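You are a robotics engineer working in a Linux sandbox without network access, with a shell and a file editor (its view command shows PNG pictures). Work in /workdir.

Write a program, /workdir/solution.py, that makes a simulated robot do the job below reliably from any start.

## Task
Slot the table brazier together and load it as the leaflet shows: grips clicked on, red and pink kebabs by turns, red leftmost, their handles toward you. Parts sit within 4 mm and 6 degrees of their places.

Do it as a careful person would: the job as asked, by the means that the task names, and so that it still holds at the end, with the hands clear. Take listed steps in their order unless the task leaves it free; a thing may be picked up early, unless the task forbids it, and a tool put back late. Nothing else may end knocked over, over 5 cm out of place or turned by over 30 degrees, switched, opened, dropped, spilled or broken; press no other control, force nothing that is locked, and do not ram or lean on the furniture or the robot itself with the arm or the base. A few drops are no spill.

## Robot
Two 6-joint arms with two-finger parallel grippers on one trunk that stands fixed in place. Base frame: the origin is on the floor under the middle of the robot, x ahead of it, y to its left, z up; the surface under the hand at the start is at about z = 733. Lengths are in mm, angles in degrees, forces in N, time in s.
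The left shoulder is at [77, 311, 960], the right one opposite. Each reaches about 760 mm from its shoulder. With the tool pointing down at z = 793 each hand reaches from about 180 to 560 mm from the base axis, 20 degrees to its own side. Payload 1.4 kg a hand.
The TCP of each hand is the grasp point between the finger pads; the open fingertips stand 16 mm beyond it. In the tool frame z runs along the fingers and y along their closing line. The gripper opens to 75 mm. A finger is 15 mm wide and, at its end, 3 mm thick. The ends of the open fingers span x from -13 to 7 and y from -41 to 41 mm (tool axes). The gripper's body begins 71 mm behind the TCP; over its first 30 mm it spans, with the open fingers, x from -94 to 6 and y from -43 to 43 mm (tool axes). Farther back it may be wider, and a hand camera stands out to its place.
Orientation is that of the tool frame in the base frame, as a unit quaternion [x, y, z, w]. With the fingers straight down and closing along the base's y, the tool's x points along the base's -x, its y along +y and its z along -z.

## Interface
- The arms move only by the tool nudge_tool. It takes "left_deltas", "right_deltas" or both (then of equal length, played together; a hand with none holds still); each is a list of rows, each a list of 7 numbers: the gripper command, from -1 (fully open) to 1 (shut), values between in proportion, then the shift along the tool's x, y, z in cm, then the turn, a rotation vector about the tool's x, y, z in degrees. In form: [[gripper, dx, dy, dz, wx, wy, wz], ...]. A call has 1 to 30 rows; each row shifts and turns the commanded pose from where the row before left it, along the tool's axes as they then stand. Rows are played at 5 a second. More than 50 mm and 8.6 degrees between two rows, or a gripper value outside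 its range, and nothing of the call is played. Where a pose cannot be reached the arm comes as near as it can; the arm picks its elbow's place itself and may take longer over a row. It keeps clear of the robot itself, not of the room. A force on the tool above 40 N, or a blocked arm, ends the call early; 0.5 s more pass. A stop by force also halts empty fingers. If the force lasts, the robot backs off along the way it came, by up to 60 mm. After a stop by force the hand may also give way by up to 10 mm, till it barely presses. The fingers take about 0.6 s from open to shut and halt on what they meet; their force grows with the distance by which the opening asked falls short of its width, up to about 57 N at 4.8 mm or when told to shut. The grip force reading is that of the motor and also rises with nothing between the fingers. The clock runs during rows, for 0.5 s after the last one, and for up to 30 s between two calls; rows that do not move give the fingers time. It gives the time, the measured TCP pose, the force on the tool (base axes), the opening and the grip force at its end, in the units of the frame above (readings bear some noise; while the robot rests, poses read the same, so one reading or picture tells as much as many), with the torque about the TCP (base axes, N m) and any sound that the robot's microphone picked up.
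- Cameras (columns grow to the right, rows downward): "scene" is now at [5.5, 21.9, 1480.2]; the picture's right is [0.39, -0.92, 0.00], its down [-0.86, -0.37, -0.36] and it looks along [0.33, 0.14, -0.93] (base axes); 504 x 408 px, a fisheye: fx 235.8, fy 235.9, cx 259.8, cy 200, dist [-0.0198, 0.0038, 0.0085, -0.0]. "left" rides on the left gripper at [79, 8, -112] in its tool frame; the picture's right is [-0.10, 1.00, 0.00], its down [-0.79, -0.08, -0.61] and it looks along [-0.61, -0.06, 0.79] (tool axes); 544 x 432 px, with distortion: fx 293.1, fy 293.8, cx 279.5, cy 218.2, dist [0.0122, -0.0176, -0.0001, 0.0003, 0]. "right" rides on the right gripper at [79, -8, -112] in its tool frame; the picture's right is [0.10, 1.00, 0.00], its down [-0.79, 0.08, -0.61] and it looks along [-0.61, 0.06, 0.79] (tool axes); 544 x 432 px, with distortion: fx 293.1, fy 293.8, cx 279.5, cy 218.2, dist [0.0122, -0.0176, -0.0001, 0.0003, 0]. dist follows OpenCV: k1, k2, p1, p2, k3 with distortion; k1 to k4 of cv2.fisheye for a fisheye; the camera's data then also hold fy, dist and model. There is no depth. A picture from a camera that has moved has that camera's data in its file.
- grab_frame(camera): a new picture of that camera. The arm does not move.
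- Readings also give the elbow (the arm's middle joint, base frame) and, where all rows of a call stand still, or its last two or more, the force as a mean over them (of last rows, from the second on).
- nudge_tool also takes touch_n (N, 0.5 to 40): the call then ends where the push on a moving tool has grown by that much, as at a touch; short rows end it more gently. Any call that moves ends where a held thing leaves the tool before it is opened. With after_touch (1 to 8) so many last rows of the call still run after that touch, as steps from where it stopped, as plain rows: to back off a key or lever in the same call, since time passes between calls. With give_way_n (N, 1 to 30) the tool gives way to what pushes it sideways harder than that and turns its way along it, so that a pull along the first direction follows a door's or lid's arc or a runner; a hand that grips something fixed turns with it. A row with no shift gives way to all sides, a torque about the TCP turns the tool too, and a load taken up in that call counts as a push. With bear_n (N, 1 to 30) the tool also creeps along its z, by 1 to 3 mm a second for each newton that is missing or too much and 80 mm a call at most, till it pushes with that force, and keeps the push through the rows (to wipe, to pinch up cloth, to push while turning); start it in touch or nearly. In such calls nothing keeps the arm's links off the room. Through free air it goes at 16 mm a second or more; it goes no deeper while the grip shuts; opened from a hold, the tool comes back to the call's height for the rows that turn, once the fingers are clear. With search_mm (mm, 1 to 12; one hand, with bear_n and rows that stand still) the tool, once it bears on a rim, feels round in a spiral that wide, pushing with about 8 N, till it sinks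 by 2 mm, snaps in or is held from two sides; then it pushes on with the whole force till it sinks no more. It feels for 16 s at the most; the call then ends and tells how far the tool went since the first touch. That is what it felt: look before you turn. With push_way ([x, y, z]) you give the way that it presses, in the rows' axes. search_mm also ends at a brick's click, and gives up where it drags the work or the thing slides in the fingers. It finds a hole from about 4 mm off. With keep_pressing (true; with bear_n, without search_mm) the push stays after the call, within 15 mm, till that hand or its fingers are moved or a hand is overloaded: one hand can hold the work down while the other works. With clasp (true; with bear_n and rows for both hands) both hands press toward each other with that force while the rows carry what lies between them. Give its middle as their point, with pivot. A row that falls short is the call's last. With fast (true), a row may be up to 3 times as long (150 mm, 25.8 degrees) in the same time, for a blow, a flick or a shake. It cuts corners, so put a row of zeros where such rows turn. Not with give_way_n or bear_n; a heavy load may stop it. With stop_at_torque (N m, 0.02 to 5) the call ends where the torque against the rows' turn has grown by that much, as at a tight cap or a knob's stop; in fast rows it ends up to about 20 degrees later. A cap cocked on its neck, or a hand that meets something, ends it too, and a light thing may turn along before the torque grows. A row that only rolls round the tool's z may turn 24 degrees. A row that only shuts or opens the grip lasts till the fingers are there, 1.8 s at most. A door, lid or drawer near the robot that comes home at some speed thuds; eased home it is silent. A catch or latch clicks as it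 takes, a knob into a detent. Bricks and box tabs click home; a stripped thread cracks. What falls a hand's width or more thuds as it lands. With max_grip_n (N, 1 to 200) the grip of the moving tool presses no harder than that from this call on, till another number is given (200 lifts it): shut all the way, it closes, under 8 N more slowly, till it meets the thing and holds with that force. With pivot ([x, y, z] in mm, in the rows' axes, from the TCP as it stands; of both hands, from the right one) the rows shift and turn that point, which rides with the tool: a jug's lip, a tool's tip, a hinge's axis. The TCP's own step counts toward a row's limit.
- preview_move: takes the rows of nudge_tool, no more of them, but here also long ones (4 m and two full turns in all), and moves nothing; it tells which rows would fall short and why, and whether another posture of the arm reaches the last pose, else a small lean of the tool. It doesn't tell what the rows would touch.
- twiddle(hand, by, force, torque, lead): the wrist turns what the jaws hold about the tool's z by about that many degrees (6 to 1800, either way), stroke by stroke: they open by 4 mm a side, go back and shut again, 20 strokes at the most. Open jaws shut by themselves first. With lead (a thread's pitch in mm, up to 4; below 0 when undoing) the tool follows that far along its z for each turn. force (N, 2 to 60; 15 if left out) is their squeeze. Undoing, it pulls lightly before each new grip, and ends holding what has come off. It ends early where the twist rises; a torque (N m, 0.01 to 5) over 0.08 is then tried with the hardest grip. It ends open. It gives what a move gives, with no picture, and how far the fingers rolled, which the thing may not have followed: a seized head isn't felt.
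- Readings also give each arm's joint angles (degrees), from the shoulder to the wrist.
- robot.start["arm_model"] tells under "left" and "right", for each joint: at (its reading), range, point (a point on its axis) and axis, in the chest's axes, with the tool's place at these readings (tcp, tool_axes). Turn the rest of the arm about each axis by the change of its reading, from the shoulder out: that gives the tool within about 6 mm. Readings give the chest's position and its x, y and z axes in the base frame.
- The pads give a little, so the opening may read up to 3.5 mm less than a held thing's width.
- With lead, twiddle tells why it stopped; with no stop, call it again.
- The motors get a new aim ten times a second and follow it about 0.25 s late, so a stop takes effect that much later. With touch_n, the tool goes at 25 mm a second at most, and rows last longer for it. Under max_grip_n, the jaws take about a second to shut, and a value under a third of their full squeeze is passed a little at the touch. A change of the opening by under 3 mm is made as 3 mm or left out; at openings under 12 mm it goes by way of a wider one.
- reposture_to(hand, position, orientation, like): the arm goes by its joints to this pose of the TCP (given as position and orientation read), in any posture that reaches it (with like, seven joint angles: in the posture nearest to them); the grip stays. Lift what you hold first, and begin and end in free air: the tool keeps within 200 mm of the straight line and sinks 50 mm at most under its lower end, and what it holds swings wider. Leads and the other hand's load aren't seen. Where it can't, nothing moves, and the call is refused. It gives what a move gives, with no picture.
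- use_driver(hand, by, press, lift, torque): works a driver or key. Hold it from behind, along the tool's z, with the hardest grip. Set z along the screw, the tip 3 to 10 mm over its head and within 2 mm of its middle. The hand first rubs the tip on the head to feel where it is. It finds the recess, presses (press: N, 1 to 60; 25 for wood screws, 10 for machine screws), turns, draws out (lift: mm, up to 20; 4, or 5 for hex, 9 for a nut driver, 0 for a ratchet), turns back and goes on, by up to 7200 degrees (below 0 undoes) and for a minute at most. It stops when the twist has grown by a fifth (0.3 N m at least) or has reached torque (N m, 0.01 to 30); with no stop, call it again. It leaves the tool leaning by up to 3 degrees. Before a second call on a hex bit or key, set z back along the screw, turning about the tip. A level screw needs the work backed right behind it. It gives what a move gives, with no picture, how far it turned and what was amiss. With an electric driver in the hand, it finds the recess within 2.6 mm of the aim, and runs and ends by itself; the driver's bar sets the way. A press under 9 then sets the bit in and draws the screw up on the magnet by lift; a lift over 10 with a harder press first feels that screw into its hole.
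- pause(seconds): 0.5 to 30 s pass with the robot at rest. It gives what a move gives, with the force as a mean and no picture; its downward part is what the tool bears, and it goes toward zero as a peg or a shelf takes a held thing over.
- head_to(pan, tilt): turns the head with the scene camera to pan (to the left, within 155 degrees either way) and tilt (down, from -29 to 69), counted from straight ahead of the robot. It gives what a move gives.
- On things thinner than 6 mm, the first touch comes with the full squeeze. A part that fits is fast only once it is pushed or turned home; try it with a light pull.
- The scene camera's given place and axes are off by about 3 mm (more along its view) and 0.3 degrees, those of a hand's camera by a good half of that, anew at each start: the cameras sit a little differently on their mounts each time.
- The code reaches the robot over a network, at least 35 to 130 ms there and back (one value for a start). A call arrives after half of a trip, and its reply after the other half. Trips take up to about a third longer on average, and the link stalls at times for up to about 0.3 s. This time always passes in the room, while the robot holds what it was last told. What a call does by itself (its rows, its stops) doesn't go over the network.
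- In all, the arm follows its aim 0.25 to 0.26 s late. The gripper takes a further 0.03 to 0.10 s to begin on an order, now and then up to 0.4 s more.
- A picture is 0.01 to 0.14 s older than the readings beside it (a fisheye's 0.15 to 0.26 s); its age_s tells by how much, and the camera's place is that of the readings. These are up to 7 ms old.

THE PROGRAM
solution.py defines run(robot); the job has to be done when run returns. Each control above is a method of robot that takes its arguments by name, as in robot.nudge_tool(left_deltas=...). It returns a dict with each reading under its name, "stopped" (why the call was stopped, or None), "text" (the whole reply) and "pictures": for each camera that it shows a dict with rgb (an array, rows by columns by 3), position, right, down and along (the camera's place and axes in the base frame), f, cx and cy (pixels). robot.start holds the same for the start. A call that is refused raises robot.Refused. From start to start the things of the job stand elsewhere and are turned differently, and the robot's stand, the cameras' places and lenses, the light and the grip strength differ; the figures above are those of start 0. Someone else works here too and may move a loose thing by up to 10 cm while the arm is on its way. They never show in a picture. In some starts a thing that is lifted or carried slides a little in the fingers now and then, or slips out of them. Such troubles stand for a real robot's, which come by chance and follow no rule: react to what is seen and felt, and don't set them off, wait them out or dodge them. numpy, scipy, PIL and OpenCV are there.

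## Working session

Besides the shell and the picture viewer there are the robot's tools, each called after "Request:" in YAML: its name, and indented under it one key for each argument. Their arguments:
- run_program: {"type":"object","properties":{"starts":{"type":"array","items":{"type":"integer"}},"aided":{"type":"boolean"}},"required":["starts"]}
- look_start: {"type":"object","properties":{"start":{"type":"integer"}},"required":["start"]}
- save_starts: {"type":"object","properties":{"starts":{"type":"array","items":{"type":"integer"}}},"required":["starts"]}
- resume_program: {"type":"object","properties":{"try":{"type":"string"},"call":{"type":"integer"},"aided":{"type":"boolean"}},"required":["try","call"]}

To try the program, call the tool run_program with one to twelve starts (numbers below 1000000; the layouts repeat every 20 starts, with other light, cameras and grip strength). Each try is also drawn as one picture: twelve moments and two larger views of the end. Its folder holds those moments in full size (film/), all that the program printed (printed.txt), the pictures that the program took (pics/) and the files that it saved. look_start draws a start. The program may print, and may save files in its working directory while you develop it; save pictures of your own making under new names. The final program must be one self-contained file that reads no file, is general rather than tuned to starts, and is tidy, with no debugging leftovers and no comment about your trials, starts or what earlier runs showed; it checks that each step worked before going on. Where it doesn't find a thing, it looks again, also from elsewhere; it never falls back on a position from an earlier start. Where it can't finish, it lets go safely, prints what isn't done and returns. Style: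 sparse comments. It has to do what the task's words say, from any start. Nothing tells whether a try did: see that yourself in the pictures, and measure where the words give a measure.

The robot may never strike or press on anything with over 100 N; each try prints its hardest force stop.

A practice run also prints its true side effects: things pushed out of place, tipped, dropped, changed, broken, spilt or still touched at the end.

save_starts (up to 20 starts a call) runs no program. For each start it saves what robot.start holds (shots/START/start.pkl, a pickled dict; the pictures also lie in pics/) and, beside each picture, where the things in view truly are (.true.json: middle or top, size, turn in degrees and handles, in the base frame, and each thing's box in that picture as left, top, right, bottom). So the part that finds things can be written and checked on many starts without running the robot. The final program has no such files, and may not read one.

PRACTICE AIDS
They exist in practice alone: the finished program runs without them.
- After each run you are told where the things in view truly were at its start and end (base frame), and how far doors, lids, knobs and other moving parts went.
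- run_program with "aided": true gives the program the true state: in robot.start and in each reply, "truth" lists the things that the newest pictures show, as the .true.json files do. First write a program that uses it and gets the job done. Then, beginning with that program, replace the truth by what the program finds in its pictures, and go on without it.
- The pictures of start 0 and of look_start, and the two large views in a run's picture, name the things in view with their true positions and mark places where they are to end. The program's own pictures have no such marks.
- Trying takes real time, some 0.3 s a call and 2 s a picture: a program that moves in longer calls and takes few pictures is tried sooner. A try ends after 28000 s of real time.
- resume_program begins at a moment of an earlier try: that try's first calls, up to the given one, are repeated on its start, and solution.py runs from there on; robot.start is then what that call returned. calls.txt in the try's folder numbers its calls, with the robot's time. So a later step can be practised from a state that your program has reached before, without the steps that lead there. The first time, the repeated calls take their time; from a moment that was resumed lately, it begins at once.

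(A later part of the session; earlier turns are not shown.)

```bash
cd /workdir; cat src/j_job.py
```

```text
from i_handling import *  # DEV


# ---------------------------------------------------------------- job

def stage(kind, spots, rise, entry, play, dip=0, hops=((0, 0),), halt=0, steps=(-3,), safe=4.5, turns=(0, 180),
          snap=False, on=None, rails=0):
    """One picture of the leaflet. The spots are in the frame of the base, whose x points to the robot's left.
    A part comes in from `rise` above its spot, meets its guides at `entry` and is within them `dip` lower; if it
    catches, it is tried a little aside, by each of the `hops`. It is aimed anew at the height `halt`, with the
    fingertips no lower than `rails` over the table, and goes on down by the heights in `steps`. It may be let go
    below `safe`, from where its weight takes it home, and is left with `play`."""
    return SimpleNamespace(**locals())


def notches(xs):
    return [shift(x, 0, FLOOR + SIDE_RISE + NOTCH + 1) @ turn("z", -90) for x in xs]


AROUND = ((0, 0), (0, 1.5), (0, -1.5), (2, 0), (-2, 0))
ACROSS = [(0, y) for y in (0, 0.7, -0.7, 1.4, -1.4, 0, 2.1, -2.1)]
STAGES = [
    stage("end_plate", [shift(x, 0, FLOOR) @ turn("z", 90) for x in (END_X, -END_X)], 55, 20,
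          (0.6, 0.5, 0.6, 1, 0.2, 0.3), 10, AROUND, safe=9),
    stage("side_plate", [shift(0, y, FLOOR + SIDE_RISE) for y in (SIDE_Y, -SIDE_Y)], 88, 65,
          (0.7, 0.7, 0.6, 1, 0.2, 0.3), 10, AROUND, 42, (24, 10, -3), 18),
    stage("grate", [shift(0, 0, FLOOR + LEDGE)], 100, 70, (9, 9, 0.6, 0.2, 0.2, 9), 10, halt=7),
    stage("briquette", [shift(x, 0, FLOOR + LEDGE + 18.8) for x in (68, -68)], 90, 12, (9, 9, 0.7, 2, 0.5, 9),
          halt=2, steps=(), safe=14, rails=FLOOR + LEDGE + 15),
    stage("grip", [shift(x, 0, FLOOR + TAB_TOP - 16) @ turn("z", 90) for x in (END_X, -END_X)], 50, 16,
          (1, 0.5, 1, 1, 1, 1), 5, ACROSS, safe=9.5, snap=True, on="end_plate"),
    stage("red_kebab", notches(NOTCHES[::-2]), 45, 8, (9, 1, 0.7, 3, 0.5, 0.7), steps=(-1.5,), turns=(0,)),
    stage("pink_kebab", notches(NOTCHES[-2::-2]), 45, 8, (9, 1, 0.7, 3, 0.5, 0.7), steps=(-1.5,), turns=(0,))]
# A skewer that is on edge is let go at a slant, from where it tips flat.
SLANTS = [shift(0, 1.6 * side, 5) @ turn("x", 21 * side) for side in (1, -1)]
PARTS = [stage.kind for stage in STAGES]
PASSING, GIVE_UP = 6.0, 7
SMALL = ("briquette", "grip")
MOVABLE = SMALL + ("grate",)
TROUBLES = (Setback, ArithmeticError, LookupError, ValueError)


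def by_air(kind, g):
    """Whether a thing held in this grasp goes straight to the other hand, rather than by way of the table."""
    return "plate" in kind or g.style == "ends"


def reach_cost(belief, bases):
    """How awkward the hardest seats are for each pose of the base, by grasps in which their parts can come."""
    bases, total = bases @ turn("z", 180 * (heading(bases) < 0)), 0
    for stage, spot in ((STAGES[1], 1), (STAGES[2], 0), (STAGES[5], 0), (STAGES[6], 0)):
        choices, names, best = grasps(stage.kind), belief.named(stage.kind), 8
        plain = choices.cost == 0
        for hand, angle in itertools.product(HANDS, stage.turns):
            usable = np.full(plain.sum(), stage.kind == "side_plate" or not names)
            for name in names:
                picks = grasps_at(hand, stage.kind, belief.pose(name))[plain]
                usable |= np.isfinite(rate(belief, hand, name, belief.pose(name), picks, 0, 4, 3.5))
            tools = (bases @ stage.spots[spot] @ turn("z", angle))[:, None] @ choices.pose[plain][usable]
            costs = awkwardness(belief, hand, tools, shift(z=stage.rise) @ tools, 4) + (hand == "right") * (spot == 1)
            best = np.minimum(best, costs.min(1, initial=8))
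        total = total + best ** 3
    return np.cbrt(total)


def floor_room(belief, names, poses, points):
    """For each pose, the least distance of its points from the footprints of the named things."""
    free = np.uint8(relief(belief, names) == 0)
    signed = cv2.distanceTransform(free, cv2.DIST_L2, 5) - cv2.distanceTransform(1 - free, cv2.DIST_L2, 5)
    return 2 * in_parts(lambda part: sample(signed, cells(carry(part, points))).min(1), poses)


def rim_room(belief, names, bases):
    """Room between the named things and the rim of the base, for each of its poses."""
    ring = np.array(rounded(150, 102.5, 10))
    rim = np.vstack([np.linspace(a, b, int(norm(a - b) / 14) + 1, False) for a, b in zip(ring, np.roll(ring, 1, 0))])
    return floor_room(belief, names, bases, np.c_[rim, np.zeros(len(rim))])


def plan_slide(belief, leeway):
    """Poses that slide the base past its neighbours till it lies across, with all its seats in reach.
    Parts that are easily moved may be in the way, at a price."""
    start, loose = belief.pose("base"), belief.named(*MOVABLE)
    askew = abs(wrap(heading(start) - 90, 180))
    if askew < 15.5 and reach_cost(belief, start[None])[0] < 2.8 + leeway:
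        return []
    axes = span(120, 8), span(128, 8), span(110 if askew > 40 else 20 + 5 * round(askew / 5), 5)
    dx, dy, angle = grid(*axes)
    poses = shift(dx, dy) @ start @ turn("z", angle)
    room = rim_room(belief, set(belief.things) - {"base", *loose}, poses)
    crowding = np.minimum(np.exp((14 - room) / 5), 1e4)
    spacing = np.array([rim_room(belief, [name], poses) for name in loose]).reshape(-1, len(poses))
    large = np.array([name == "grate" for name in loose])
    hindrance = crowding + (5 + 5 * large) @ ramp(spacing, 18, 8)
    index = np.arange(len(poses)).reshape([len(axis) for axis in axes])
    edges = []
    for step in list(itertools.product((-1, 0, 1), repeat=3))[14:]:
        a, b = (index[tuple(slice(max(s * k, 0), n + min(s * k, 0)) for k, n in zip(step, index.shape))].ravel()
                for s in (1, -1))
        edges.append((norm(np.array(step) * (8, 8, 12)) * (1 + (hindrance[a] + hindrance[b]) / 4), a, b))
    weight, a, b = np.concatenate(edges, 1)
    graph = coo_matrix((weight, (a.astype(int), b.astype(int))), (len(poses),) * 2)
    cost, before = dijkstra(graph, False, len(poses) // 2, return_predecessors=True)
    askew = np.abs(wrap(heading(poses) - 90, 180))
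    hemmed = (120 + 200 * large) @ ramp(spacing + 12 * large[:, None], 32, 20)
    cost += np.where(askew < 14, 60 * crowding + hemmed + 2 * askew, np.inf)
    cost += 5 * np.maximum(np.abs(poses[:, 0, 3] - 485) - 20, 0)
    goals = np.r_[np.argsort(cost)[:400], np.argsort(cost + 1e4 * (poses[:, 0, 3] > 495))[:400]]
    route = [goals[np.argmin(cost[goals] + 20 * np.maximum(reach_cost(belief, poses[goals]), 2) ** 3)]]
    while before[route[-1]] >= 0:
        route.append(before[route[-1]])
    note("slide", poses[route[0]][:2, 3], heading(poses[route[0]]), room[route[::-1]].round(), reach_cost(belief, poses[route[:1]]))  # DEV
    return list(poses[route[-2::-1]])


def blockers(belief, route):
    """The parts that the base would brush on its route, or hem in at the end."""
    rooms = {name: rim_room(belief, [name], np.array(route)) for name in belief.named(*MOVABLE) * bool(route)}
    return [name for name, room in rooms.items() if room.min() < 8 or room[-1] < 20 * (name != "grate")]


class Job(Handler):
    """Works through the leaflet."""

    def __init__(self, robot):
        super().__init__(robot)
        self.setbacks, self.slides, self.route, self.relayed = 0, 0, [], []

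    def slide_base(self, route):
        """Pinches the rim of the base and slides it along the first part of the route."""
        B, choices, route = self.belief, grasps("base"), route[:9]
        costs = np.array([[rate(B, hand, "base", T, choices) for T in [B.pose("base")] + route]
                          for hand in HANDS]).max(1) + choices.cost
        move = to_vector(inv(B.pose("base")) @ route[-1])
        push = unit(np.r_[move[:2], 130 * move[5] * DEG])
        costs += np.abs(130 * push[2] - choices.pose[:, 0, 3] * push[1] + choices.pose[:, 1, 3] * push[0]) / 50
        if not np.isfinite(costs.min()):
            if len(route) == 1:
                raise Setback("no hold on the base")
            return self.slide_base(route[:len(route) // 2])
        k, best = np.unravel_index(costs.argmin(), costs.shape)
        hand, g = HANDS[k], choices[best]
        self.seize(hand, "base", g)
        local = inv(B.pose("base")) @ B.pose(hand)
        try:
            for T in route:
                if self.glide(hand, T @ local, 45):
                    raise Setback("the base is stuck")
            self.settle(hand, T @ local, 1.5, 5)
            note("slid", to_vector(inv(T) @ B.pose("base")), self.trim[hand])  # DEV
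        finally:
            self.let_go(hand, "base")
            T = B.pose("base")
            B.put("base", "base", shift(*T[:2, 3], TABLE) @ turn("z", heading(T)), [5, 5, 0.4, 0.1, 0.1, 2.5])
        self.glide(hand, shift(z=60) @ B.pose(hand))
        self.confirm("base", hand, "scene")

    def places(self, stage):
        """The ways in which a part may sit in the first free spot of a stage."""
        facing = turn("z", 0 if heading(self.belief.pose("base")) > 0 else 180)
        taken = {place.spot: name for name, place in self.placed.items()}
        slants = SLANTS if stage.kind in map(KINDS.get, self.belief.on_edge - set(self.placed)) else [np.eye(4)]
        for k, spot in enumerate(stage.spots):
            if (stage.kind, k) not in taken:
                on = taken.get((stage.on, k), "base")
                pose = (facing if on == "base" else inv(self.placed[on].pose) @ facing) @ spot
                return [SimpleNamespace(stage=stage, on=on, pose=pose @ turn("z", angle), spot=(stage.kind, k),
                                        slant=slant) for angle in stage.turns for slant in slants]
        return []

    def strays(self):
        """The parts that lie loose on or in the brazier."""
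        B = self.belief
        loose = [name for name in B.named(*PARTS) if name not in self.placed and B.things[name].parent not in HANDS]
        points = {name: carry(B.relative(name, "base")[0], B.shape(name).skin) for name in loose}
        return [name for name in loose if (np.abs(points[name][:, :2]) < (140, 92)).all(1).any()]

    def is_free(self, place):
        path = shift(z=np.arange(0, place.stage.rise, 5)) @ self.belief.pose(place.on) @ place.pose
        return distance_to(self.belief, self.strays(), carry(path, SHAPES[place.stage.kind].skin), 5).min() > 4

    def seat_costs(self, hand, name, places, choices, **limits):
        B, costs = self.belief, np.full((len(places), len(choices)), np.inf)
        usable = np.isin(choices.style, ("flat", "edge"))
        held = choices[usable]
        held.pose = held.held
        for row, place in zip(costs, places * int(usable.any())):
            T = shift(z=9 * bool(place.stage.rails)) @ B.pose(place.on) @ place.pose @ place.slant
            row[usable] = rate(B, hand, name, T, held, place.stage.rise, **limits)
            if len(place.stage.hops) > 1:
                # Pushed by a hand that leans much, a part locks in its guides.
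                row[usable] += (tilt(T @ held.pose) / 39) ** 10
        return costs

    def onward_costs(self, name, places):
        """For each hand and grasp: the cost of seating the thing, and of doing so or else passing it on."""
        choices, onward = grasps(KINDS[name]), {}
        direct = {hand: self.seat_costs(hand, name, places, choices).min(0) for hand in HANDS}
        for hand in HANDS:
            theirs, costs = direct[OTHER[hand]], direct[hand].copy()
            theirs = np.where(theirs <= np.sort(theirs)[5], theirs, np.inf)
            for k in np.flatnonzero((choices.style == "flat") & (costs > 2 * PASSING)):
                g = choices[k]
                taken = taking_costs(hand, g, inv(g.held), choices, theirs) if by_air(KINDS[name], g) else theirs
                costs[k] = min(costs[k], 2 * PASSING + min(taken.min(), theirs.min() + 15))
            onward[hand] = costs + choices.cost
        return direct, onward

    def pick_costs(self, hand, name, T):
        """The grasps on a thing at T, and their costs. After setbacks, tighter ones count and chance has a say."""
        choices = grasps_at(hand, self.belief.things[name].kind, T)
        gaps = [gap(pose, choices.pose) for side, thing, pose in self.missed if (side, thing) == (hand, name)]
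        misses = sum((far < 10) & (angle < 12) for far, angle in gaps)
        chance = self.rng.uniform(0, 0.7 * self.setbacks, len(choices)) + 3 * misses ** 2
        chance[straddles(self.belief, self.belief.named("tray", "base"), T @ choices.pose, choices.opening)] = np.inf
        margin = max(2.5 - 0.7 * self.setbacks, 0.3)
        return choices, rate(self.belief, hand, name, T, choices, 0, margin, 2 * margin - 3) + choices.cost + chance

    def choose(self, names, places):
        """The hand, thing and grasp that begin the easiest way to one of the places."""
        B, options, kind = self.belief, [], places[0].stage.kind
        direct, onward = self.onward_costs(names[0], places)
        for name, hand in itertools.product(names, HANDS):
            choices, first = self.pick_costs(hand, name, B.pose(name))
            first += burden(B, name, names)
            options += [(cost + seat, True, hand, name, g) for cost, seat, g in zip(first, direct[hand], choices)]
            options += [(cost + PASSING * (1 if by_air(kind, g) else 4), not by_air(kind, g), hand, name, g)
                        for cost, g in zip(first, choices)]
        best, choice = np.inf, None
        for cost, final, hand, name, g in sorted(options, key=lambda option: option[0]):
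            if not final and cost + onward[OTHER[hand]].min() < best:
                cost += taking_costs(hand, g, inv(g.held), grasps(kind), onward[OTHER[hand]]).min()
            elif not final:
                continue
            if cost < best:
                best, choice = cost, (hand, name, g)
        if choice is None:
            raise Setback(f"no way to take a {kind} to its place")
        note("choose", choice[:2], choice[2].style, to_vector(choice[2].pose), round(best, 1))  # DEV
        return choice

    def actual_grasp(self, hand, name):
        grasp = np.array([self.grasp[hand]], GRASP).view(np.recarray)
        grasp.held[0] = inv(self.belief.relative(name, hand)[0])
        return grasp

    def free_spots(self, hand, name, worth=lambda poses: 0):
        """Poses on free parts of the table in which the hand can leave the thing, the best first."""
        B, shape, g = self.belief, self.belief.shape(name), self.actual_grasp(hand, name)[0]
        rest = np.eye(4) if g.style == "flat" else self.origin[name]
        rest = shift(*-carry(rest, [shape.middle])[0]) @ rest
        low, high = B.fence + (230, -250)
        x, y, angle = self.rng.uniform((B.front, low, 0), (560, high, 360), (20000, 3)).T
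        poses = grounded(shape, shift(x, y) @ turn("z", angle) @ rest)
        skin = shape.skin[::len(shape.skin) // 60 + 1]
        room = floor_room(B, set(B.things) - {name}, poses, skin)
        poses, room = poses[room > 12], room[room > 12]
        points = carry(poses, skin)
        free = ((points[..., :2] > (B.front + 12, low)) & (points[..., 1:2] < high)).all((1, 2))
        for T in self.route:
            swept = inside(SHAPES["base"], carry(inv(T), points[free] * (1, 1, 0) + (TABLE + 6) * UP)).min(1)
            free[free] = swept > (28 if KINDS[name] in SMALL else 14)
        poses, room = poses[free], room[free]
        costs = awkwardness(B, hand, poses @ g.held, shift(z=60) @ poses @ g.held)
        costs += (KINDS[name] in SMALL) * np.maximum(32 - room, 0) / 5
        poses, costs = poses[np.isfinite(costs)][:1200], costs[np.isfinite(costs)][:1200]
        if not len(poses):
            return []
        costs += worth(poses) + np.abs(poses[:, 1, 3]) / 150 + self.rng.uniform(0, 1, len(costs))
        roomy = (T for T in poses[np.argsort(costs)[:250]]
                 if clearance(B, hand, T @ g.held, g.opening, (name, OTHER[hand]), {}, sink=20) > 9)
        return list(itertools.islice(roomy, 30))

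    def relay(self, hand, name, places):
        """Sets the thing down where either hand can take it anew and reach its place."""
        B, shape = self.belief, self.belief.shape(name)
        direct, onward = self.onward_costs(name, places)
        for h, (k, g) in itertools.product(HANDS, enumerate(grasps(KINDS[name]))):
            if by_air(KINDS[name], g):
                direct[h][k] = PASSING + taking_costs(h, g, inv(g.held), grasps(KINDS[name]), onward[OTHER[h]]).min()
            direct[h][k] = min(direct[h][k], 40)

        def worth(poses):
            rests, best = np.array([settled(shape, T) for T in poses]), 99
            for h in HANDS:
                choices = grasps_at(h, KINDS[name], rests[0])
                usable = np.isfinite(choices.cost)
                tools = rests[:, None] @ choices.pose[usable]
                costs = awkwardness(B, h, tools, shift(z=50) @ tools) + (choices.cost + direct[h])[usable]
                best = np.minimum(best, costs.min(1))
            return best

        spots = self.free_spots(hand, name, worth)
        costs = [min((self.pick_costs(h, name, settled(shape, T))[1] + direct[h]).min() for h in HANDS) for T in spots]
        if not np.isfinite(costs).any():
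            raise Setback(f"no spot to leave {name} for another grasp")
        note("relay", to_vector(spots[np.argmin(costs)]), np.round(costs[:8], 1), min(costs))  # DEV
        self.lower(hand, name, spots[np.argmin(costs + np.arange(len(costs)) / 20)])

    def carry_on(self, hand, name, due):
        """Seats the held thing or, if this grasp can't or its place is not ready for it, passes it on."""
        kind = KINDS[name]
        places = self.places(next(stage for stage in STAGES if stage.kind == kind))
        costs = self.seat_costs(hand, name, places, self.actual_grasp(hand, name), least=0, tightest=-3)[:, 0]
        note("put", name, hand, places[0].spot, costs.round(1))  # DEV
        ready = kind == due.kind and self.is_free(places[0])
        if ready and costs.min() > 1.5 * PASSING and by_air(kind, self.grasp[hand]):
            meeting = self.meeting(hand, name, grasps(kind), self.onward_costs(name, places)[1][OTHER[hand]])
            if meeting:
                return self.hand_over(hand, name, *meeting)
            self.setbacks += 1
        if ready and np.isfinite(costs.min()):
            return self.put(hand, name, places[costs.argmin()])
        self.relayed.append(name)
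        self.setbacks += self.relayed.count(name) > 3
        if "plate" in kind:
            return self.lower(hand, name, self.origin[name])
        return self.relay(hand, name, places)

    def clear_away(self, name):
        """Picks up a thing that is in the way."""
        if KINDS[name] == "grip" and name not in self.inspected:
            self.inspect(name)
        T = self.belief.pose(name)
        options = [(cost, hand, g) for hand in HANDS for g, cost in zip(*self.pick_costs(hand, name, T))]
        cost, hand, g = min(options, key=lambda option: option[0])
        if not np.isfinite(cost):
            raise Setback(f"no way to move {name} aside")
        self.pick(hand, name, g)

    def at_hand(self, kind):
        """The parts of a kind that are still to be placed and whose poses are known well."""
        return [name for name in self.belief.named(kind) if name not in self.placed
                and (kind != "end_plate" or name in self.inspected)]

    def fetch(self, places):
        """Picks up a part for the places; what lies loose in the brazier comes first."""
        kind = places[0].stage.kind
        for name in self.strays():
            if KINDS[name] != kind:
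                return self.clear_away(name)
        if not self.at_hand(kind):
            for name in set(self.belief.named(kind)) - set(self.placed):
                self.forget(name)
            self.search(kind)
        if not self.at_hand(kind):
            raise Setback(f"no {kind} found")
        for name in sorted(set(self.at_hand(kind)) - self.inspected) * (kind == "grip"):
            self.inspect(name)
        names = self.at_hand(kind)
        urgent = [name for name in names if name in self.strays() or name in self.belief.on_edge]
        self.pick(*self.choose(urgent or names, places))

    def sits(self, name):
        misfit = self.misfit(name, self.placed[name]) if name in self.belief.things else np.full(6, 99)
        return norm(misfit[:3]) < 3.2 and norm(misfit[3:]) < 5 and name not in self.belief.on_edge

    def reconsider(self, name):
        """Settles by pictures from two sides whether a part is off its place or only seemed to be."""
        B, place, shots = self.belief, self.placed[name], []
        B.loosen(name, [2] * 6, shift(*centre(B, name)))
        B.loosen(name, lengthwise(name, 4))
        for _ in range(2):
            self.glance(carry(B.pose(name), B.shape(name).corners), shots, (230, 330))
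        seated = copy.deepcopy(B)
        seated.on_edge.discard(name)
        seated.put(name, KINDS[name], B.relative(place.on, "base")[0] @ place.pose, [0.6] * 6, "base")
        seated.loosen(name, lengthwise(name, 5))
        trials = [(recall(seated, shots, name) + 0.04, seated), (max(recall(B, shots, name), 0.6), B)]
        note("reconsider", name, [round(t[0], 2) for t in trials], self.misfit(name, place))  # DEV
        adopt_best(B, trials)

    def reopen(self):
        """Counts the parts that do not sit in their places as not placed."""
        for name in list(self.placed):
            if name in self.belief.things and not self.sits(name):
                self.reconsider(name)
            if not self.sits(name):
                print(f"{name} does not sit right")
                del self.placed[name]

    def check(self):
        """Looks the finished brazier over from two sides, and from more till all the skewers have been measured."""
        B, shots, names = self.belief, [], self.belief.named("grip", "red_kebab", "pink_kebab")
        for name in self.placed:
            B.loosen(name, [0.7] * 6, shift(*centre(B, name)))
            B.loosen(name, lengthwise(name, 5))
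        for k in range(5):
            unsure = [name for name in names if k < 2 or B.spread(name, "base")[0] > 1]
            points = [carry(B.pose(name), B.shape(name).corners) for name in unsure]
            if unsure and self.glance(np.vstack(points), shots, (280, 380)):
                for name in unsure:
                    found = track(B, self.view, name, self.slack(name))
                    note("check", name, round(found.seen), round(found.quality, 2), self.misfit(name, self.placed[name]), B.spread(name, "base")[:1])  # DEV
                    if found.seen > 15 and found.quality < 0.4:
                        raise Lost(name)
        self.reopen()

    def step(self):
        """Makes the next move. Returns whether the job is done."""
        B = self.belief
        if "base" not in B.things or not self.calibrated:
            self.search(*COUNTS)
            return False
        self.reopen()
        holding = [(hand, name) for hand in HANDS for name in B.held(hand)]
        if not holding:
            self.route = [] if self.placed else plan_slide(B, 1.0 * self.slides)
        due = next(filter(self.places, STAGES), None)
        if holding:
            self.carry_on(*holding[0], due)
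        elif blockers(B, self.route):
            self.clear_away(blockers(B, self.route)[0])
        elif self.route:
            self.slides += 1
            self.slide_base(self.route)
        elif due:
            self.fetch(self.places(due))
        else:
            self.check()
            return not any(map(self.places, STAGES))
        return False

    def back_off(self):
        """Ends all pressing and lifts low hands clear."""
        B = self.belief
        for hand in HANDS:
            self.trim[hand] = np.zeros(6)
            if B.pressing[hand]:
                self.bear(hand, 0.0)
            if not B.held(hand) and not self.asked[hand]:
                self.jaws(hand, B.opening[hand] + 16)
            if B.pose(hand)[2, 3] < TALLEST or clearance(B, hand, B.pose(hand), ignore=[OTHER[hand]]) < 10:
                rising = shift(z=[50, 35, 20, 0]) @ B.pose(hand)
                self.glide(hand, rising[np.argmax(B.solve(hand, rising)[1] > 0)], 50)

    def recover(self, setback):
        """Looks at everything anew, and more closely at a thing that fell or was lost from sight."""
        B, name, shots = self.belief, getattr(setback, "name", None), []
        self.back_off()
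        dropped = sorted(set(self.fallen) - set(self.placed))
        self.search()
        for other in dropped:
            self.find_fallen(other)
        if name not in B.things:
            return
        if KINDS[name] == "grip":
            self.inspected.discard(name)
        parent = B.things[name].parent
        if parent in HANDS:
            return self.find_in_hand(parent, name)
        for _ in range(2):
            if self.glance(carry(B.pose(name), B.shape(name).corners), shots, (250, 350)):
                found = track(B, self.view, name, ([10, 10, 6, 6, 6, 8], shift(*centre(B, name))))
                if shows(found) and found.quality > 0.65:
                    return
        if name != "base":
            self.give_up_on(name)
            self.find_fallen(name)
        elif not self.placed:
            self.forget(name)

    def set_down(self, hand, name):
        """Leaves the held thing on a free spot, or else on whatever lies right below it."""
        B, spots = self.belief, self.free_spots(hand, name)[:3]
        spots.insert(0 if "plate" in name else 3, self.origin[name])
        for T in spots:
            with contextlib.suppress(*TROUBLES):
                if B.held(hand):
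                    self.lower(hand, name, T)
        if B.held(hand):
            drops = shift(z=-np.arange(0, 400, 2.0))
            points = carry(drops @ B.pose(name), B.shape(name).skin)
            room = np.minimum(distance_to(B, set(B.things) - {name}, points, 5), points[..., 2] - TABLE).min(1)
            self.glide(hand, drops[np.argmax(room < 1)] @ B.pose(hand), 40, contact=True)
            self.let_go(hand, name)
            self.glide(hand, shift(z=60) @ B.pose(hand))

    def retire(self):
        """Sets down whatever is still held and takes the hands away."""
        for hand in HANDS:
            with contextlib.suppress(*TROUBLES):
                self.back_off()
            for name in self.belief.held(hand):
                with contextlib.suppress(*TROUBLES):
                    self.set_down(hand, name)
            with contextlib.suppress(*TROUBLES):
                self.park(hand)

    def work(self):
        setback, furthest, moves = None, 0, 0
        while self.setbacks <= GIVE_UP and moves < 45:
            try:
                if setback:
                    self.recover(setback)
                setback = None
                if self.step():
                    break
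            except TROUBLES as trouble:
                note(__import__("traceback").format_exc())  # DEV
                print(f"setback: {trouble}")
                setback, self.setbacks = trouble, self.setbacks + 1
            moves += 1
            if len(self.placed) > furthest:
                furthest, self.setbacks, moves = len(self.placed), 0, 0
        self.retire()
        left = [name for name, kind in KINDS.items() if kind in PARTS and name not in self.placed]
        print("not done: " + ", ".join(left) if left else "the brazier is assembled and loaded")


def run(robot):
    Job(robot).work()
```

```bash
cd /workdir; cat src/i_handling.py
```

```text
from h_grasps import *  # DEV


# ---------------------------------------------------------------- handling

def hidden(found):
    return found.seen <= 5


def shows(found):
    return found.ok and not hidden(found)


def lengthwise(name, sigma):
    """The doubt about how far a skewer reaches; none for other things."""
    return [sigma * ("kebab" in name), 0, 0, 0, 0, 0]


class Handler(Finder):
    """Picks things up, passes them from hand to hand and puts them down."""

    def __init__(self, robot):
        super().__init__(robot)
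        self.grasp, self.placed, self.missed = {}, {}, []

    def slack(self, name):
        hand = self.belief.things[name].parent
        if hand not in HANDS:
            return super().slack(name)
        rock = 0.3 if self.grasp[hand].style == "flat" and "plate" in name else 1.5
        return [4, 0.5, 4, rock, 8, rock], self.belief.pose(hand)

    def play(self, hand, commands, **options):
        """Also notices when a part has slipped out of the fingers."""
        B, stopped = self.belief, super().play(hand, commands, **options)
        if stopped and B.held(hand):
            self.take(self.robot.pause(seconds=1.5))
        for holder, name in [(holder, name) for holder in HANDS for name in B.held(holder) if name != "base"]:
            if B.opening[holder] < max(1, self.grasp[holder].width - 8):
                self.give_up_on(name)
                self.relax(holder)
                raise Setback(f"{name} has slipped out of the fingers")
        return stopped

    def observe(self, camera, focus=(), extra=3):
        """A hand that holds a skewer by the meat looks along it, so its picture doesn't tell how far it reaches."""
        B, fits = self.belief, super().observe(camera, focus, extra)
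        for name in B.held(camera):
            g = self.grasp[camera]
            if "kebab" in name and g.style == "edge":
                pinched = shift(*g.held[:3, 3])
                B.loosen(name, lengthwise(name, 20))
                B.constrain(name, camera, inv(g.held) @ pinched, [4, 99, 99, 99, 99, 99], pinched)
        return fits

    def confirm(self, name, *cameras):
        """Makes sure by the first camera that shows it well that the thing is where it is believed to be."""
        if not any(shows(self.observe(camera, [name])[name]) for camera in cameras):
            raise Lost(name)

    def find_in_hand(self, hand, name):
        """Finds a held thing that may have slid or swung round between the fingers."""
        B, trials = self.belief, []
        shots = [SimpleNamespace(view=self.picture(hand), joints=B.joints)]
        for angle in range(-75, 76, 15):
            trial = copy.deepcopy(B)
            trial.things[name].local = turn("y", angle) @ B.things[name].local
            trial.loosen(name, [8, 1, 8, 3, 12, 3], B.pose(hand))
            trials.append((max(recall(trial, shots, name), 0.5) - abs(angle) / 700, trial))
        adopt_best(B, trials)
        self.confirm(name, "scene", hand)

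    def close_on(self, hand, name, g):
        B = self.belief
        width = self.jaws(hand, 0, g.force)
        note("closed", width, to_vector(B.relative(name, hand, g.pose)[0]))  # DEV
        if not max(g.width - 6, 1) < width < g.width + (13 if g.style == "skew" else 4):
            self.jaws(hand, g.opening, g.force)
            return False
        B.attach(name, hand)
        self.grasp[hand] = g
        if g.style == "skew":
            B.put(name, KINDS[name], inv(g.held), [0.01] * 6, hand)
            B.loosen(name, [3, 0.5, 2.5, 3, 4, 1], B.pose(hand))
        else:
            B.things[name].local = B.things[name].local @ g.pose @ inv(g.held)
            B.loosen(name, [0.7, 4, 0.7, 4, 1, 4], B.pose(hand))
            B.constrain(name, hand, np.eye(4), [99, 0.3, 99, 3 if g.style == "edge" else 0.4, 99, 0.6], g.held)
        return True

    def let_go(self, hand, name, parent=None, resting=True):
        self.belief.attach(name, parent)
        if resting:
            self.relax(hand)
        self.jaws(hand, self.grasp[hand].opening, self.grasp[hand].force)
        self.trim[hand] = np.zeros(6)

    def seize(self, hand, name, g):
        """Looks at the thing from above, goes down and shuts the fingers on it."""
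        B = self.belief

        def over(height, depth=-g.run):
            return shift(z=height) @ B.pose(name) @ g.pose @ shift(z=depth)

        high = max(headroom(B, name, B.pose(name), over(0)), 20)
        self.missed.append((hand, name, g.pose))
        self.park(OTHER[hand])
        self.jaws(hand, g.opening)
        for _ in range(3):
            self.go(hand, over(high))
            found = self.observe(hand, [name])[name]
            if hidden(found):
                found = self.observe("scene", [name])[name]
            if not (found.ok or hidden(found)):
                raise Lost(name)
            if gap(B.pose(hand), over(high))[0] < 8:
                break
        self.settle(hand, over(high), 2)
        self.glide(hand, over(0), 70)
        if gap(B.pose(hand), over(0))[0] < 7:
            self.settle(hand, over(0), 1.5)
            self.glide(hand, over(0, g.push), 40, contact=True)
        note("at grasp", self.lag(hand))  # DEV
        if gap(B.pose(hand), over(0, 0))[0] > 6 + g.push or not self.close_on(hand, name, g):
            self.glide(hand, over(max((B.pose(hand) - over(0))[2, 3], 0)))
            self.glide(hand, over(high))
            raise Setback(f"missed {name}")
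        self.missed.pop()

    def pick(self, hand, name, g):
        B = self.belief
        self.seize(hand, name, g)
        T, self.origin[name] = B.pose(hand), B.pose(name)
        self.fallen.pop(name, None)
        if self.glide(hand, shift(z=max(headroom(B, name, B.pose(name), T), g.lift)) @ T, 50):
            raise Setback(f"{name} did not come along")
        self.confirm(name, hand, "scene")
        if KINDS[name] in ON_EDGE:
            settle_blade(B, [SimpleNamespace(view=self.view, joints=B.joints)], name, 0.1)
        note("in hand", B.opening[hand], to_vector(B.relative(name, hand, g.held)[0]), B.on_edge or "")  # DEV

    def meeting(self, giver, name, choices, costs):
        """A pose in the air at which the other hand can take the thing, and its grasp there; or None."""
        B, taker = self.belief, OTHER[giver]
        local = B.relative(name, giver)[0]
        costs = taking_costs(giver, self.grasp[giver], local, choices, costs)
        usable = [k for k in np.argsort(costs)[:24] if np.isfinite(costs[k])]
        joints = self.rng.uniform((-70, 0, 0, -20, -70, -110), (10, 0, 0, 100, 70, 110), (1500, 6))
        tools = forward(giver, joints * (SIDE[giver], 1, 1, 1, 1, 1))
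        tools[:, :3, 3] = self.rng.uniform((320, -90, 920), (470, 130, 1030), (len(tools), 3))
        spare = B.solve(giver, tools @ shift(z=-40))[1]
        spare = np.minimum(spare, B.solve(giver, tools)[1])
        tools, spare = tools[spare > 8], spare[spare > 8]
        taking = tools[:, None] @ local @ choices.pose[usable]
        theirs = np.minimum(B.solve(taker, taking)[1], B.solve(taker, taking @ shift(z=-55))[1])
        spare = np.minimum(spare[:, None], theirs)
        cost = np.where(spare > 8, 40 / spare, np.inf) + costs[usable]
        cost += 1.5 * (tools[:, None, 2, 2] + taking[..., 2, 2])
        before = dict(B.joints)
        try:
            for i, k in zip(*np.unravel_index(np.argsort(cost, None)[:80], cost.shape)):
                g = choices[usable[k]]
                B.joints[giver] = B.solve(giver, tools[i])[0]
                both = np.array([taking[i, k], taking[i, k] @ shift(z=-55)])
                if (np.isfinite(cost[i, k]) and clearance(B, giver, tools[i], ignore=[taker]) > 25
                        and clearance(B, taker, both, g.opening, [name, giver]).min() > 25
                        and clearance(B, taker, both, g.opening, [name]).min() > 6):
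                    return tools[i], g
        finally:
            B.joints.update(before)
        return None

    def hand_over(self, giver, name, T, g):
        B, taker = self.belief, OTHER[giver]

        def before(distance):
            return B.pose(name) @ g.pose @ shift(z=-distance)

        self.park(taker)
        self.go(giver, T)
        self.confirm(name, giver, "scene")
        self.jaws(taker, g.opening)
        self.go(taker, before(55))
        self.confirm(name, taker, giver)
        self.glide(taker, before(42), 60, within=2)
        self.observe(taker, [name])
        self.settle(taker, before(42), 2)
        self.glide(taker, before(0), 50, contact=True)
        note("taking", self.lag(taker))  # DEV
        if not self.close_on(taker, name, g):
            self.glide(taker, B.pose(taker) @ shift(z=-55))
            raise Setback(f"missed {name}")
        self.follow(taker, [B.joints[taker]], contact=True)
        self.relax(giver)
        self.jaws(giver, self.grasp[giver].opening)
        self.glide(giver, B.pose(giver) @ shift(z=-40))
        self.park(giver)
        self.confirm(name, taker, "scene")

    def press(self, hand):
        """Pushes straight down, harder and harder, till a snap has been heard."""
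        for force in (6, 12, 18, 24, 29, 33):
            if "snap" in self.heard or self.bear(hand, force):
                break
        if self.belief.pressing[hand]:
            self.bear(hand, 0.0)
        return "snap" in self.heard

    def bear(self, hand, force):
        self.belief.pressing[hand] = force
        note("press", force, to_vector(self.belief.pose(hand)), self.lag(hand), self.reply[hand + "_wrist_force"])  # DEV
        return self.follow(hand, [self.aim[hand]], contact=True)

    def lower(self, hand, name, T):
        """Sets the held thing down at T, outside the brazier."""
        B = self.belief

        def over(height):
            return shift(z=height) @ T @ inv(B.relative(name, hand)[0])

        self.park(OTHER[hand])
        self.go(hand, over(50))
        self.observe(hand, [name])
        self.glide(hand, over(10), 60, within=2)
        self.glide(hand, over(-1), 40, contact=True)
        if (B.pose(name) - T)[2, 3] > 4:
            raise Setback(f"{name} does not reach the table")
        self.let_go(hand, name)
        enter(B, name, B.things[name].kind, settled(B.shape(name), T), 3)
        self.glide(hand, shift(z=60) @ B.pose(hand))
        self.confirm(name, hand, "scene")

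    def misfit(self, name, place):
        return to_vector(inv(place.pose) @ self.belief.relative(name, place.on)[0])

    def compare(self, name, other, cameras):
        """Measures where the held thing is against another, in pictures from several sides."""
        views, fits = [], []
        for camera in cameras:
            found = self.observe(camera, [name, other])
            # Whatever seems to have moved has to agree with the earlier pictures as well.
            for view in views * (found[name].moved or found[other].moved):
                fit(self.belief, view, [name])
                fit(self.belief, view, [other])
                self.explain(view)
            fits.append(found[name])
            views.append(self.view)
        if not any(map(shows, fits)):
            raise Lost(name)

    def put(self, hand, name, place):
        """Lowers the held thing into its place and lets go."""
        B, helper, stage = self.belief, OTHER[hand], place.stage
        focus = [name, place.on]

        def over(height, aside=(0, 0)):
            seat = B.pose(place.on) @ place.pose @ shift(*aside) @ place.slant
            return shift(z=height) @ seat @ inv(B.relative(name, hand)[0])

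        def dips(aside):
            self.glide(hand, over(stage.entry + 4, aside), 40, within=0.6)
            self.glide(hand, over(stage.entry - stage.dip, aside), 25, contact=True)
            note("dip", aside, self.misfit(name, place), self.lag(hand))  # DEV
            return self.misfit(name, place)[2] < stage.entry - 0.6 * stage.dip

        self.park(helper)
        self.go(hand, over(stage.rise))
        if place.on != "base":
            B.loosen(place.on, [0.2, 0.2, 0.2, 0.7, 0.1, 0.1])
        support = self.observe(hand, focus)[place.on]
        if support.seen > 8 and not support.ok:
            self.confirm("base", "scene")
        self.settle(hand, over(stage.rise), 3)
        B.loosen(name, [1, 0.2, 1, 0.2, 1, 0.2], B.pose(hand))
        mouth = carry(B.pose(place.on) @ place.pose, [(B.shape(name).middle[0], 0, stage.entry)])
        H = B.relative(name, place.on)[1]
        posted = any(self.aim_camera(helper, mouth, focus, H, (190, far), margin)
                     for far, margin in ((320, 45), (380, 45), (380, 34)))
        cameras, trim = [hand, helper if posted else "scene"], self.trim[hand]
        for _ in range(3):
            self.trim[hand] = trim
            self.glide(hand, over(stage.entry + 8), 60, within=2)
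            note("blind", self.misfit(name, place))  # DEV
            self.compare(name, place.on, cameras)
            note("mouth", self.misfit(name, place), B.spread(name, place.on))  # DEV
            self.heard = ""
            if not stage.dip:
                self.settle(hand, over(stage.entry + 8), 0.8)
            elif not any(map(dips, stage.hops)):
                continue
            if place.on != "base":
                # The support rocks in its sockets; the part takes it along to where it stands upright.
                B.put(place.on, KINDS[place.on], self.placed[place.on].pose, [0.5] * 6, "base")
            halt = max(stage.halt, stage.rails - lowest(hand, over(0)[None], np.array([40.0]))[0])
            if stage.halt:
                self.glide(hand, over(halt), 40)
                self.observe(hand, [name])
                note("halt", halt, self.misfit(name, place))  # DEV
                self.settle(hand, over(halt), 0.8)
                note("halt", self.misfit(name, place))  # DEV
            for height in stage.steps:
                self.glide(hand, over(height), 40, contact=True)
                if self.misfit(name, place)[2] > height + 7:
                    break
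            if stage.kind == "end_plate":
                # It would go down beside its sockets just as well.
                self.observe(hand, focus)
            _, beside, short = self.misfit(name, place)[:3] - place.slant[:3, 3]
            note("down", self.misfit(name, place), self.lag(hand))  # DEV
            home = short < stage.safe and abs(beside) < stage.play[1] + 4
            if "snap" in self.heard or home and (not stage.snap or self.press(hand)):
                break
        else:
            self.glide(hand, over(stage.rise))
            raise Setback(f"{name} does not go in")
        self.let_go(hand, name, "base", bool(stage.steps))
        self.placed[name] = place
        B.things[name].local = B.things[name].local @ inv(place.slant)
        sinking = [1, 1, 2 + max(short, 0), 2, 2, 1]
        B.loosen(name, np.add(sinking, lengthwise(name, 2)))
        B.constrain(name, place.on, place.pose, stage.play)
        rise = max(headroom(B, name, B.pose(name), B.pose(hand)) + 10, stage.rise / 2)
        aside = 1.3 * (B.pose(name) @ place.slant)[:2, 2] * rise
        self.glide(hand, shift(*aside, rise) @ B.pose(hand), 70)
        found = self.observe(cameras[-1], [name])[name]
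        if found.seen > 25 and not found.ok:
            B.loosen(name, sinking)
            raise Lost(name)
        if not shows(found):
            self.confirm(name, hand, "scene")
        note("placed", self.misfit(name, place))  # DEV
```

```bash
cd /workdir; cat src/f_motion.py
```

```text
from e_search import *  # DEV


# ---------------------------------------------------------------- motion

class Setback(Exception):
    """A step did not work out; the job looks again and retries."""


class Lost(Setback):
    """A thing is not where it was believed to be."""

    def __init__(self, name):
        super().__init__(f"lost sight of {name}")
        self.name = name


PARKED = dict(left=np.linspace((56, -25, 28, 80, 0, 0), (41, 20, -12, 75, 0, 0), 6),
              right=np.linspace((-42, -25, 28, 80, 0, 0), (-27, 20, -12, 75, 0, 0), 6))
JOINT_FRICTION = np.array([0.03, 0.24, 0.08, 0.22, 0.24, 0.26])
JOINT_GIVE = np.array([0.17, 0.17, 0.17, 4.0, 4.0, 4.0])


def inside(shape, points, reach=60.0):
    """Distance of points from a shape, both in its frame; exact only below `reach`."""
    flat = points.reshape(-1, 3).astype(np.float32)
    out = np.full(len(flat), reach, np.float32)
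    near = np.flatnonzero(((flat > shape.corners.min(0) - reach) & (flat < shape.corners.max(0) + reach)).all(1))
    if len(near):
        planes, ends, flat = shape.planes.astype(np.float32), np.cumsum(shape.counts), flat[near].T
        heights = [(planes[a:b, :3] @ flat + planes[a:b, 3:]).max(0) for a, b in zip(ends - shape.counts, ends)]
        out[near] = np.minimum(np.min(heights, 0), reach)
    return out.reshape(points.shape[:-1])


def distance_to(belief, names, points, reach=60.0):
    flat = points.reshape(-1, 3).astype(np.float32)
    low, high, out = flat.min(0), flat.max(0), np.full(len(flat), reach, np.float32)
    for name in names:
        T, s = belief.pose(name), belief.shape(name)
        middle = carry(T, [s.middle])[0]
        if norm(middle - np.clip(middle, low, high)) < s.radius + reach:
            T = inv(T).astype(np.float32)
            out = np.minimum(out, inside(s, flat @ T[:3, :3].T + T[:3, 3], reach))
    return out.reshape(points.shape[:-1])


def body_room(points):
    """Distance of points from the robot's trunk, deck and shoulders, less the margin that the arms keep."""
    x, y, z = np.moveaxis(points, -1, 0)
    deck = np.max([x - DECK[0] - 15, np.abs(y) - DECK[1] - 12, z - DECK[2] + 8], 0)
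    return np.min([np.hypot(x + 10, y) - 90, deck, np.maximum(np.hypot(x - 75, np.abs(y) - 300) - 54, z - 1000)], 0)


def clearance(belief, hand, tools, opening=None, ignore=(), loads=None, reach=40.0, sink=0.0):
    """Least distance of the hand, its arm and what it holds from everything else, for each tool pose."""
    if loads is None:
        loads = {name: belief.relative(name, hand)[0] for name in belief.held(hand)}
    shape = hand_shape(hand, round(belief.opening[hand] if opening is None else opening))
    skin = np.vstack([shape.skin] + [carry(T, belief.shape(name).skin) for name, T in loads.items()])
    points = carry(tools, skin)
    names = [n for n in list(belief.things) + [OTHER[hand]] if n not in ignore and n not in loads]
    sparse, own, (right, left) = points[..., ::5, :], arm_spheres(hand, tools), belief.fence
    as_read = carry(forward(hand, belief.solve(hand, tools)[0]), np.vstack([shape.corners, skin[::7]]))
    gaps = [distance_to(belief, names, points, reach), points[..., 2] - belief.floor + sink * (skin[:, 2] > -20),
            body_room(as_read), body_room(own[..., 6:, :]) - ARM_RADII[6:] + 10,
            sparse[..., 1] - right, left - sparse[..., 1], own[..., 1] - ARM_RADII - right,
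            distance_to(belief, names, own, reach + 55) - ARM_RADII, own[..., 2] - ARM_RADII - TABLE,
            norm(sparse[..., None, :] - own[..., None, :2, :]).min(-1) - 35]
    if reach < 20:
        theirs = np.vstack([carry(belief.pose(name), belief.shape(name).skin) for name in names])
        theirs = theirs[norm(theirs[:, None] - tools[..., :3, 3].reshape(-1, 3)[::7]).min(1) < 200]
        gaps += [inside(shape, carry(inv(tools), theirs), reach)] * (len(theirs) > 0)
    if OTHER[hand] not in ignore:
        other = arm_spheres(OTHER[hand], belief.pose(OTHER[hand]))
        gaps += [(norm(sparse[..., None, :] - other) - ARM_RADII).min(-1),
                 (norm(own[..., None, :] - other) - ARM_RADII - ARM_RADII[:, None]).min(-1)]
    return np.min([g.min(-1) for g in gaps], 0)


def effort(hand, a, b):
    """Roughly the seconds that a move between two sets of joint angles takes."""
    A, B = forward(hand, a), forward(hand, b)
    return np.maximum(norm(A[..., :3, 3] - B[..., :3, 3]) / 200, norm(a - b) / 45)


def plan_path(belief, hand, goal, margin=22.0):
    """Motor angles from here to the goal by a lazy roadmap search, or None."""
    start = belief.joints[hand]
    ends = belief.true_tool(hand, np.array([start, goal]))
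    room = clearance(belief, hand, ends)

    def free(joints):
        tools = belief.true_tool(hand, joints)
        away = norm(tools[:, None, :3, 3] - ends[:, :3, 3])
        needed = np.minimum(margin, (room - 2.5 + 0.12 * away).min(1))
        return clearance(belief, hand, tools, reach=margin + 5) >= needed

    def joined(a, b):
        path = np.linspace(a, b, int(effort(hand, a, b) * 12) + 3)[1:-1]
        return free(path[::3]).all() and free(path).all()

    if joined(start, goal):
        return [goal]
    rng = np.random.default_rng(1)
    for count in (60, 250):
        share = np.r_[np.zeros(4), np.ones(4), np.clip(rng.uniform(-0.2, 1.2, count), 0, 1)]
        offsets = np.c_[rng.normal(-20, 50, count), rng.normal(0, 50, count), rng.uniform(0, 220, count)]
        offsets = np.vstack([np.outer([30, 60, 100, 150] * 2, UP), offsets])
        tilts = np.vstack([np.zeros((8, 6)), np.c_[np.zeros((count, 3)), rng.normal(0, count / 15 + 8, (count, 3))]])
        tools = shift(*offsets.T) @ belief.true_tool(hand, start + share[:, None] * (goal - start)) @ from_vector(tilts)
        nodes, spare = belief.solve(hand, tools)
        nodes = nodes[spare > 2]
        nodes = np.vstack([start, goal, nodes[free(nodes)] if len(nodes) else nodes])
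        cost = effort(hand, nodes[:, None], nodes[None]) + 0.3
        cost[0, 1] = cost[1, 0] = np.inf
        checked = set()
        while len(checked) < 150:
            length, before = dijkstra(np.where(np.isfinite(cost), cost, 0), indices=1, return_predecessors=True)
            if not np.isfinite(length[0]):
                break
            route = [0]
            while route[-1] != 1:
                route.append(before[route[-1]])
            for i, j in zip(route, route[1:]):
                if (i, j) not in checked:
                    checked.add((i, j))
                    if not joined(nodes[i], nodes[j]):
                        cost[i, j] = cost[j, i] = np.inf
                        break
            else:
                return list(nodes[route[1:]])
    return None


class Rig:
    """The robot's arms and cameras, tied to the belief."""

    def __init__(self, robot):
        self.robot, self.belief, self.heard = robot, Belief(), ""
        self.tool, self.lens, self.aim, self.command, self.drag, self.trim, self.asked = ({} for _ in range(7))
        self.take(robot.start)
        for camera, picture in robot.start["pictures"].items():
            self.mount(camera, picture)
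        for hand in HANDS:
            self.aim[hand] = self.command[hand] = self.belief.joints[hand]
            self.drag[hand], self.trim[hand], self.asked[hand] = np.zeros(6), np.zeros(6), 75.0

    def take(self, reply):
        self.reply = reply
        self.heard += str(reply.get("heard") or "")
        for hand in HANDS:
            T = shift(*reply[hand + "_position"])
            T[:3, :3] = Rotation.from_quat(reply[hand + "_orientation"]).as_matrix()
            self.tool[hand] = T
            self.belief.read(hand, T, reply[hand + "_grip_width"])
        return reply

    def mount(self, camera, picture):
        C = frame(picture["right"], picture["down"], picture["along"], picture["position"])
        C[:3, :3] = Rotation.from_matrix(C[:3, :3]).as_matrix()
        if camera in HANDS:
            C = inv(self.tool[camera]) @ C
            if norm(C[:3, 3] - CAMERA_PLACE[camera]) < 4:
                C[:3, 3] = CAMERA_PLACE[camera]
        self.belief.mounts[camera], self.lens[camera] = C, View(camera, picture)

    def picture(self, camera):
        picture = self.robot.grab_frame(camera=camera)["pictures"][camera]
        if camera not in HANDS:
            self.mount(camera, picture)
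        return View(camera, picture)

    def play(self, hand, commands, **options):
        """Sends the steps between commanded motor angles as rows. Returns why the move was stopped, or None."""
        far, angle = gap(forward(hand, commands[:-1]), forward(hand, commands[1:]))
        counts = np.maximum(far / 47, angle / 8).astype(int) + 1
        pieces = [np.linspace(a, b, n, False) for a, b, n in zip(commands, commands[1:], counts)]
        poses = forward(hand, np.vstack(pieces + [commands[-1]]))
        steps = to_vector(inv(poses[:-1]) @ poses[1:]) * (0.1, 0.1, 0.1, 1, 1, 1)
        rows = np.c_[np.full(len(steps), 1 - self.asked[hand] / 37.5), steps].tolist()
        for k in range(0, len(rows), 30):
            try:
                reply = self.take(self.robot.nudge_tool(**{hand + "_deltas": rows[k:k + 30]}, **options))
                stopped = reply["stopped"] or "out of reach" * ("out of reach" in reply["text"])
            except self.robot.Refused:
                stopped = "refused"
            if stopped:
                self.take_over(hand)
                return stopped
        return None

    def take_over(self, hand):
        """Goes on from where the robot itself has left the hand."""
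        self.aim[hand], self.trim[hand] = self.belief.joints[hand], np.zeros(6)
        self.command[hand] = self.aim[hand] + self.lead(hand, self.aim[hand]) + self.drag[hand]

    def lead(self, hand, joints):
        """What the command needs beyond the motor angles to bear the load."""
        return self.trim[hand] - JOINT_GIVE * self.belief.torques(hand, joints, links=False)

    def follow(self, hand, path, speed=220.0, contact=False, **options):
        """Moves through motor angles, leading each joint by its friction. In contact the lag is kept."""
        knots = [self.aim[hand]] + list(path)
        dense = np.vstack([np.linspace(a, b, 30)[k > 0:] for k, (a, b) in enumerate(zip(knots, knots[1:]))])
        tools = forward(hand, dense)
        far, angle = gap(tools[:-1], tools[1:])
        rows = np.r_[0, np.cumsum(np.maximum(far / (speed / 5), angle / min(7.0, speed / 15)) + 1e-6)]
        steps = np.ones(int(rows[-1]) + 1)
        if len(steps) > 2:
            steps = np.r_[0.5, steps, 0.4]
        marks = np.r_[0, np.cumsum(steps), steps.sum()] * rows[-1] / steps.sum()
        joints = np.column_stack([np.interp(marks, rows, column) for column in dense.T])
        drags = [self.drag[hand]]
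        for step in np.diff(joints, axis=0):
            drags.append(np.clip(drags[-1] + 4 * step, -JOINT_FRICTION, JOINT_FRICTION))
        commands = joints + drags + self.lead(hand, joints)
        commands[0] = self.command[hand]
        commands[1:] = np.clip(commands[1:], *LIMITS)
        self.aim[hand], self.drag[hand], self.command[hand] = joints[-1], drags[-1], commands[-1]
        stopped = self.play(hand, commands, **options)
        if not contact and not stopped:
            miss = 0.75 * (self.aim[hand] - self.belief.joints[hand])
            self.aim[hand] = self.aim[hand] - miss
            if self.belief.held(hand):
                self.trim[hand] = self.trim[hand] + miss
            else:
                self.command[hand] = self.command[hand] - miss
        return stopped

    def relax(self, hand):
        """Ends all pushing and bearing, so that the hand stays put when it lets go."""
        self.aim[hand], self.trim[hand], self.drag[hand] = self.belief.joints[hand], np.zeros(6), np.zeros(6)
        self.play(hand, np.linspace(self.command[hand], self.aim[hand], 4))
        self.command[hand] = self.aim[hand]

    def lag(self, hand):
        """How far the tool stands from where it was sent."""
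        return self.tool[hand][:3, 3] - forward(hand, self.aim[hand])[:3, 3]

    def settle(self, hand, T, within=1.2, tries=3):
        """Takes out what the soft joints leave between the tool and T."""
        for _ in range(tries):
            A = self.belief.pose(hand)
            if max(norm((A - T)[:3, 3] * (1, 1, 0.5)), 2 * gap(A, T)[1]) < within:
                break
            if self.follow(hand, [self.belief.solve(hand, T)[0]], 60):
                raise Setback("the hand met something")

    def travel(self, hand, goal, margin=22.0):
        """Free move around everything, to motor angles."""
        if norm(goal - self.belief.joints[hand]) < 0.3:
            return
        path = plan_path(self.belief, hand, goal, margin)
        if path is None:
            raise Setback("no way there")
        if self.follow(hand, path, 150 if self.belief.held(hand) else 220):
            raise Setback("the move was stopped")
        if gap(self.tool[hand], forward(hand, goal))[0] > 20:
            raise Setback("the arm fell short")

    def go(self, hand, T, margin=22.0):
        goal, spare = self.belief.solve(hand, T)
        if spare < 0:
            raise Setback("out of reach")
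        self.travel(hand, goal, margin)

    def parking(self, hand):
        """Motor angles out of the way; farther from the shoulder if what the hand holds needs the room."""
        room = clearance(self.belief, hand, self.belief.true_tool(hand, PARKED[hand]), ignore=[OTHER[hand]])
        return PARKED[hand][np.argmax(np.minimum(room, 30)) if self.belief.held(hand) else 0]

    def park(self, hand):
        """Takes the hand out of the way. The other one goes first if it hems this one in."""
        goal = self.parking(hand)
        if norm(goal - self.belief.joints[hand]) > 4:
            if plan_path(self.belief, hand, goal) is None:
                self.travel(OTHER[hand], self.parking(OTHER[hand]))
            self.travel(hand, goal)

    def glide(self, hand, T, speed=80.0, within=None, **options):
        """Straight move. Returns why it was stopped, or None."""
        A = self.belief.true_tool(hand, self.aim[hand])
        step = to_vector(inv(A) @ T)
        shares = np.linspace(0, 1, int(norm(step[:3]) / 15 + norm(step[3:]) / 6) + 2)[1:]
        path, spare = self.belief.solve(hand, A @ from_vector(shares[:, None] * step))
        if spare.min() < -1.5:
            raise Setback("out of reach")
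        stopped = self.follow(hand, path, speed, **options)
        if within and not stopped:
            self.settle(hand, T, within)
        return stopped

    def jaws(self, hand, opening, force=200):
        self.asked[hand] = float(np.clip(opening, 0, 75))
        self.play(hand, np.zeros((2, 6)), max_grip_n=force)
        return self.belief.opening[hand]
```

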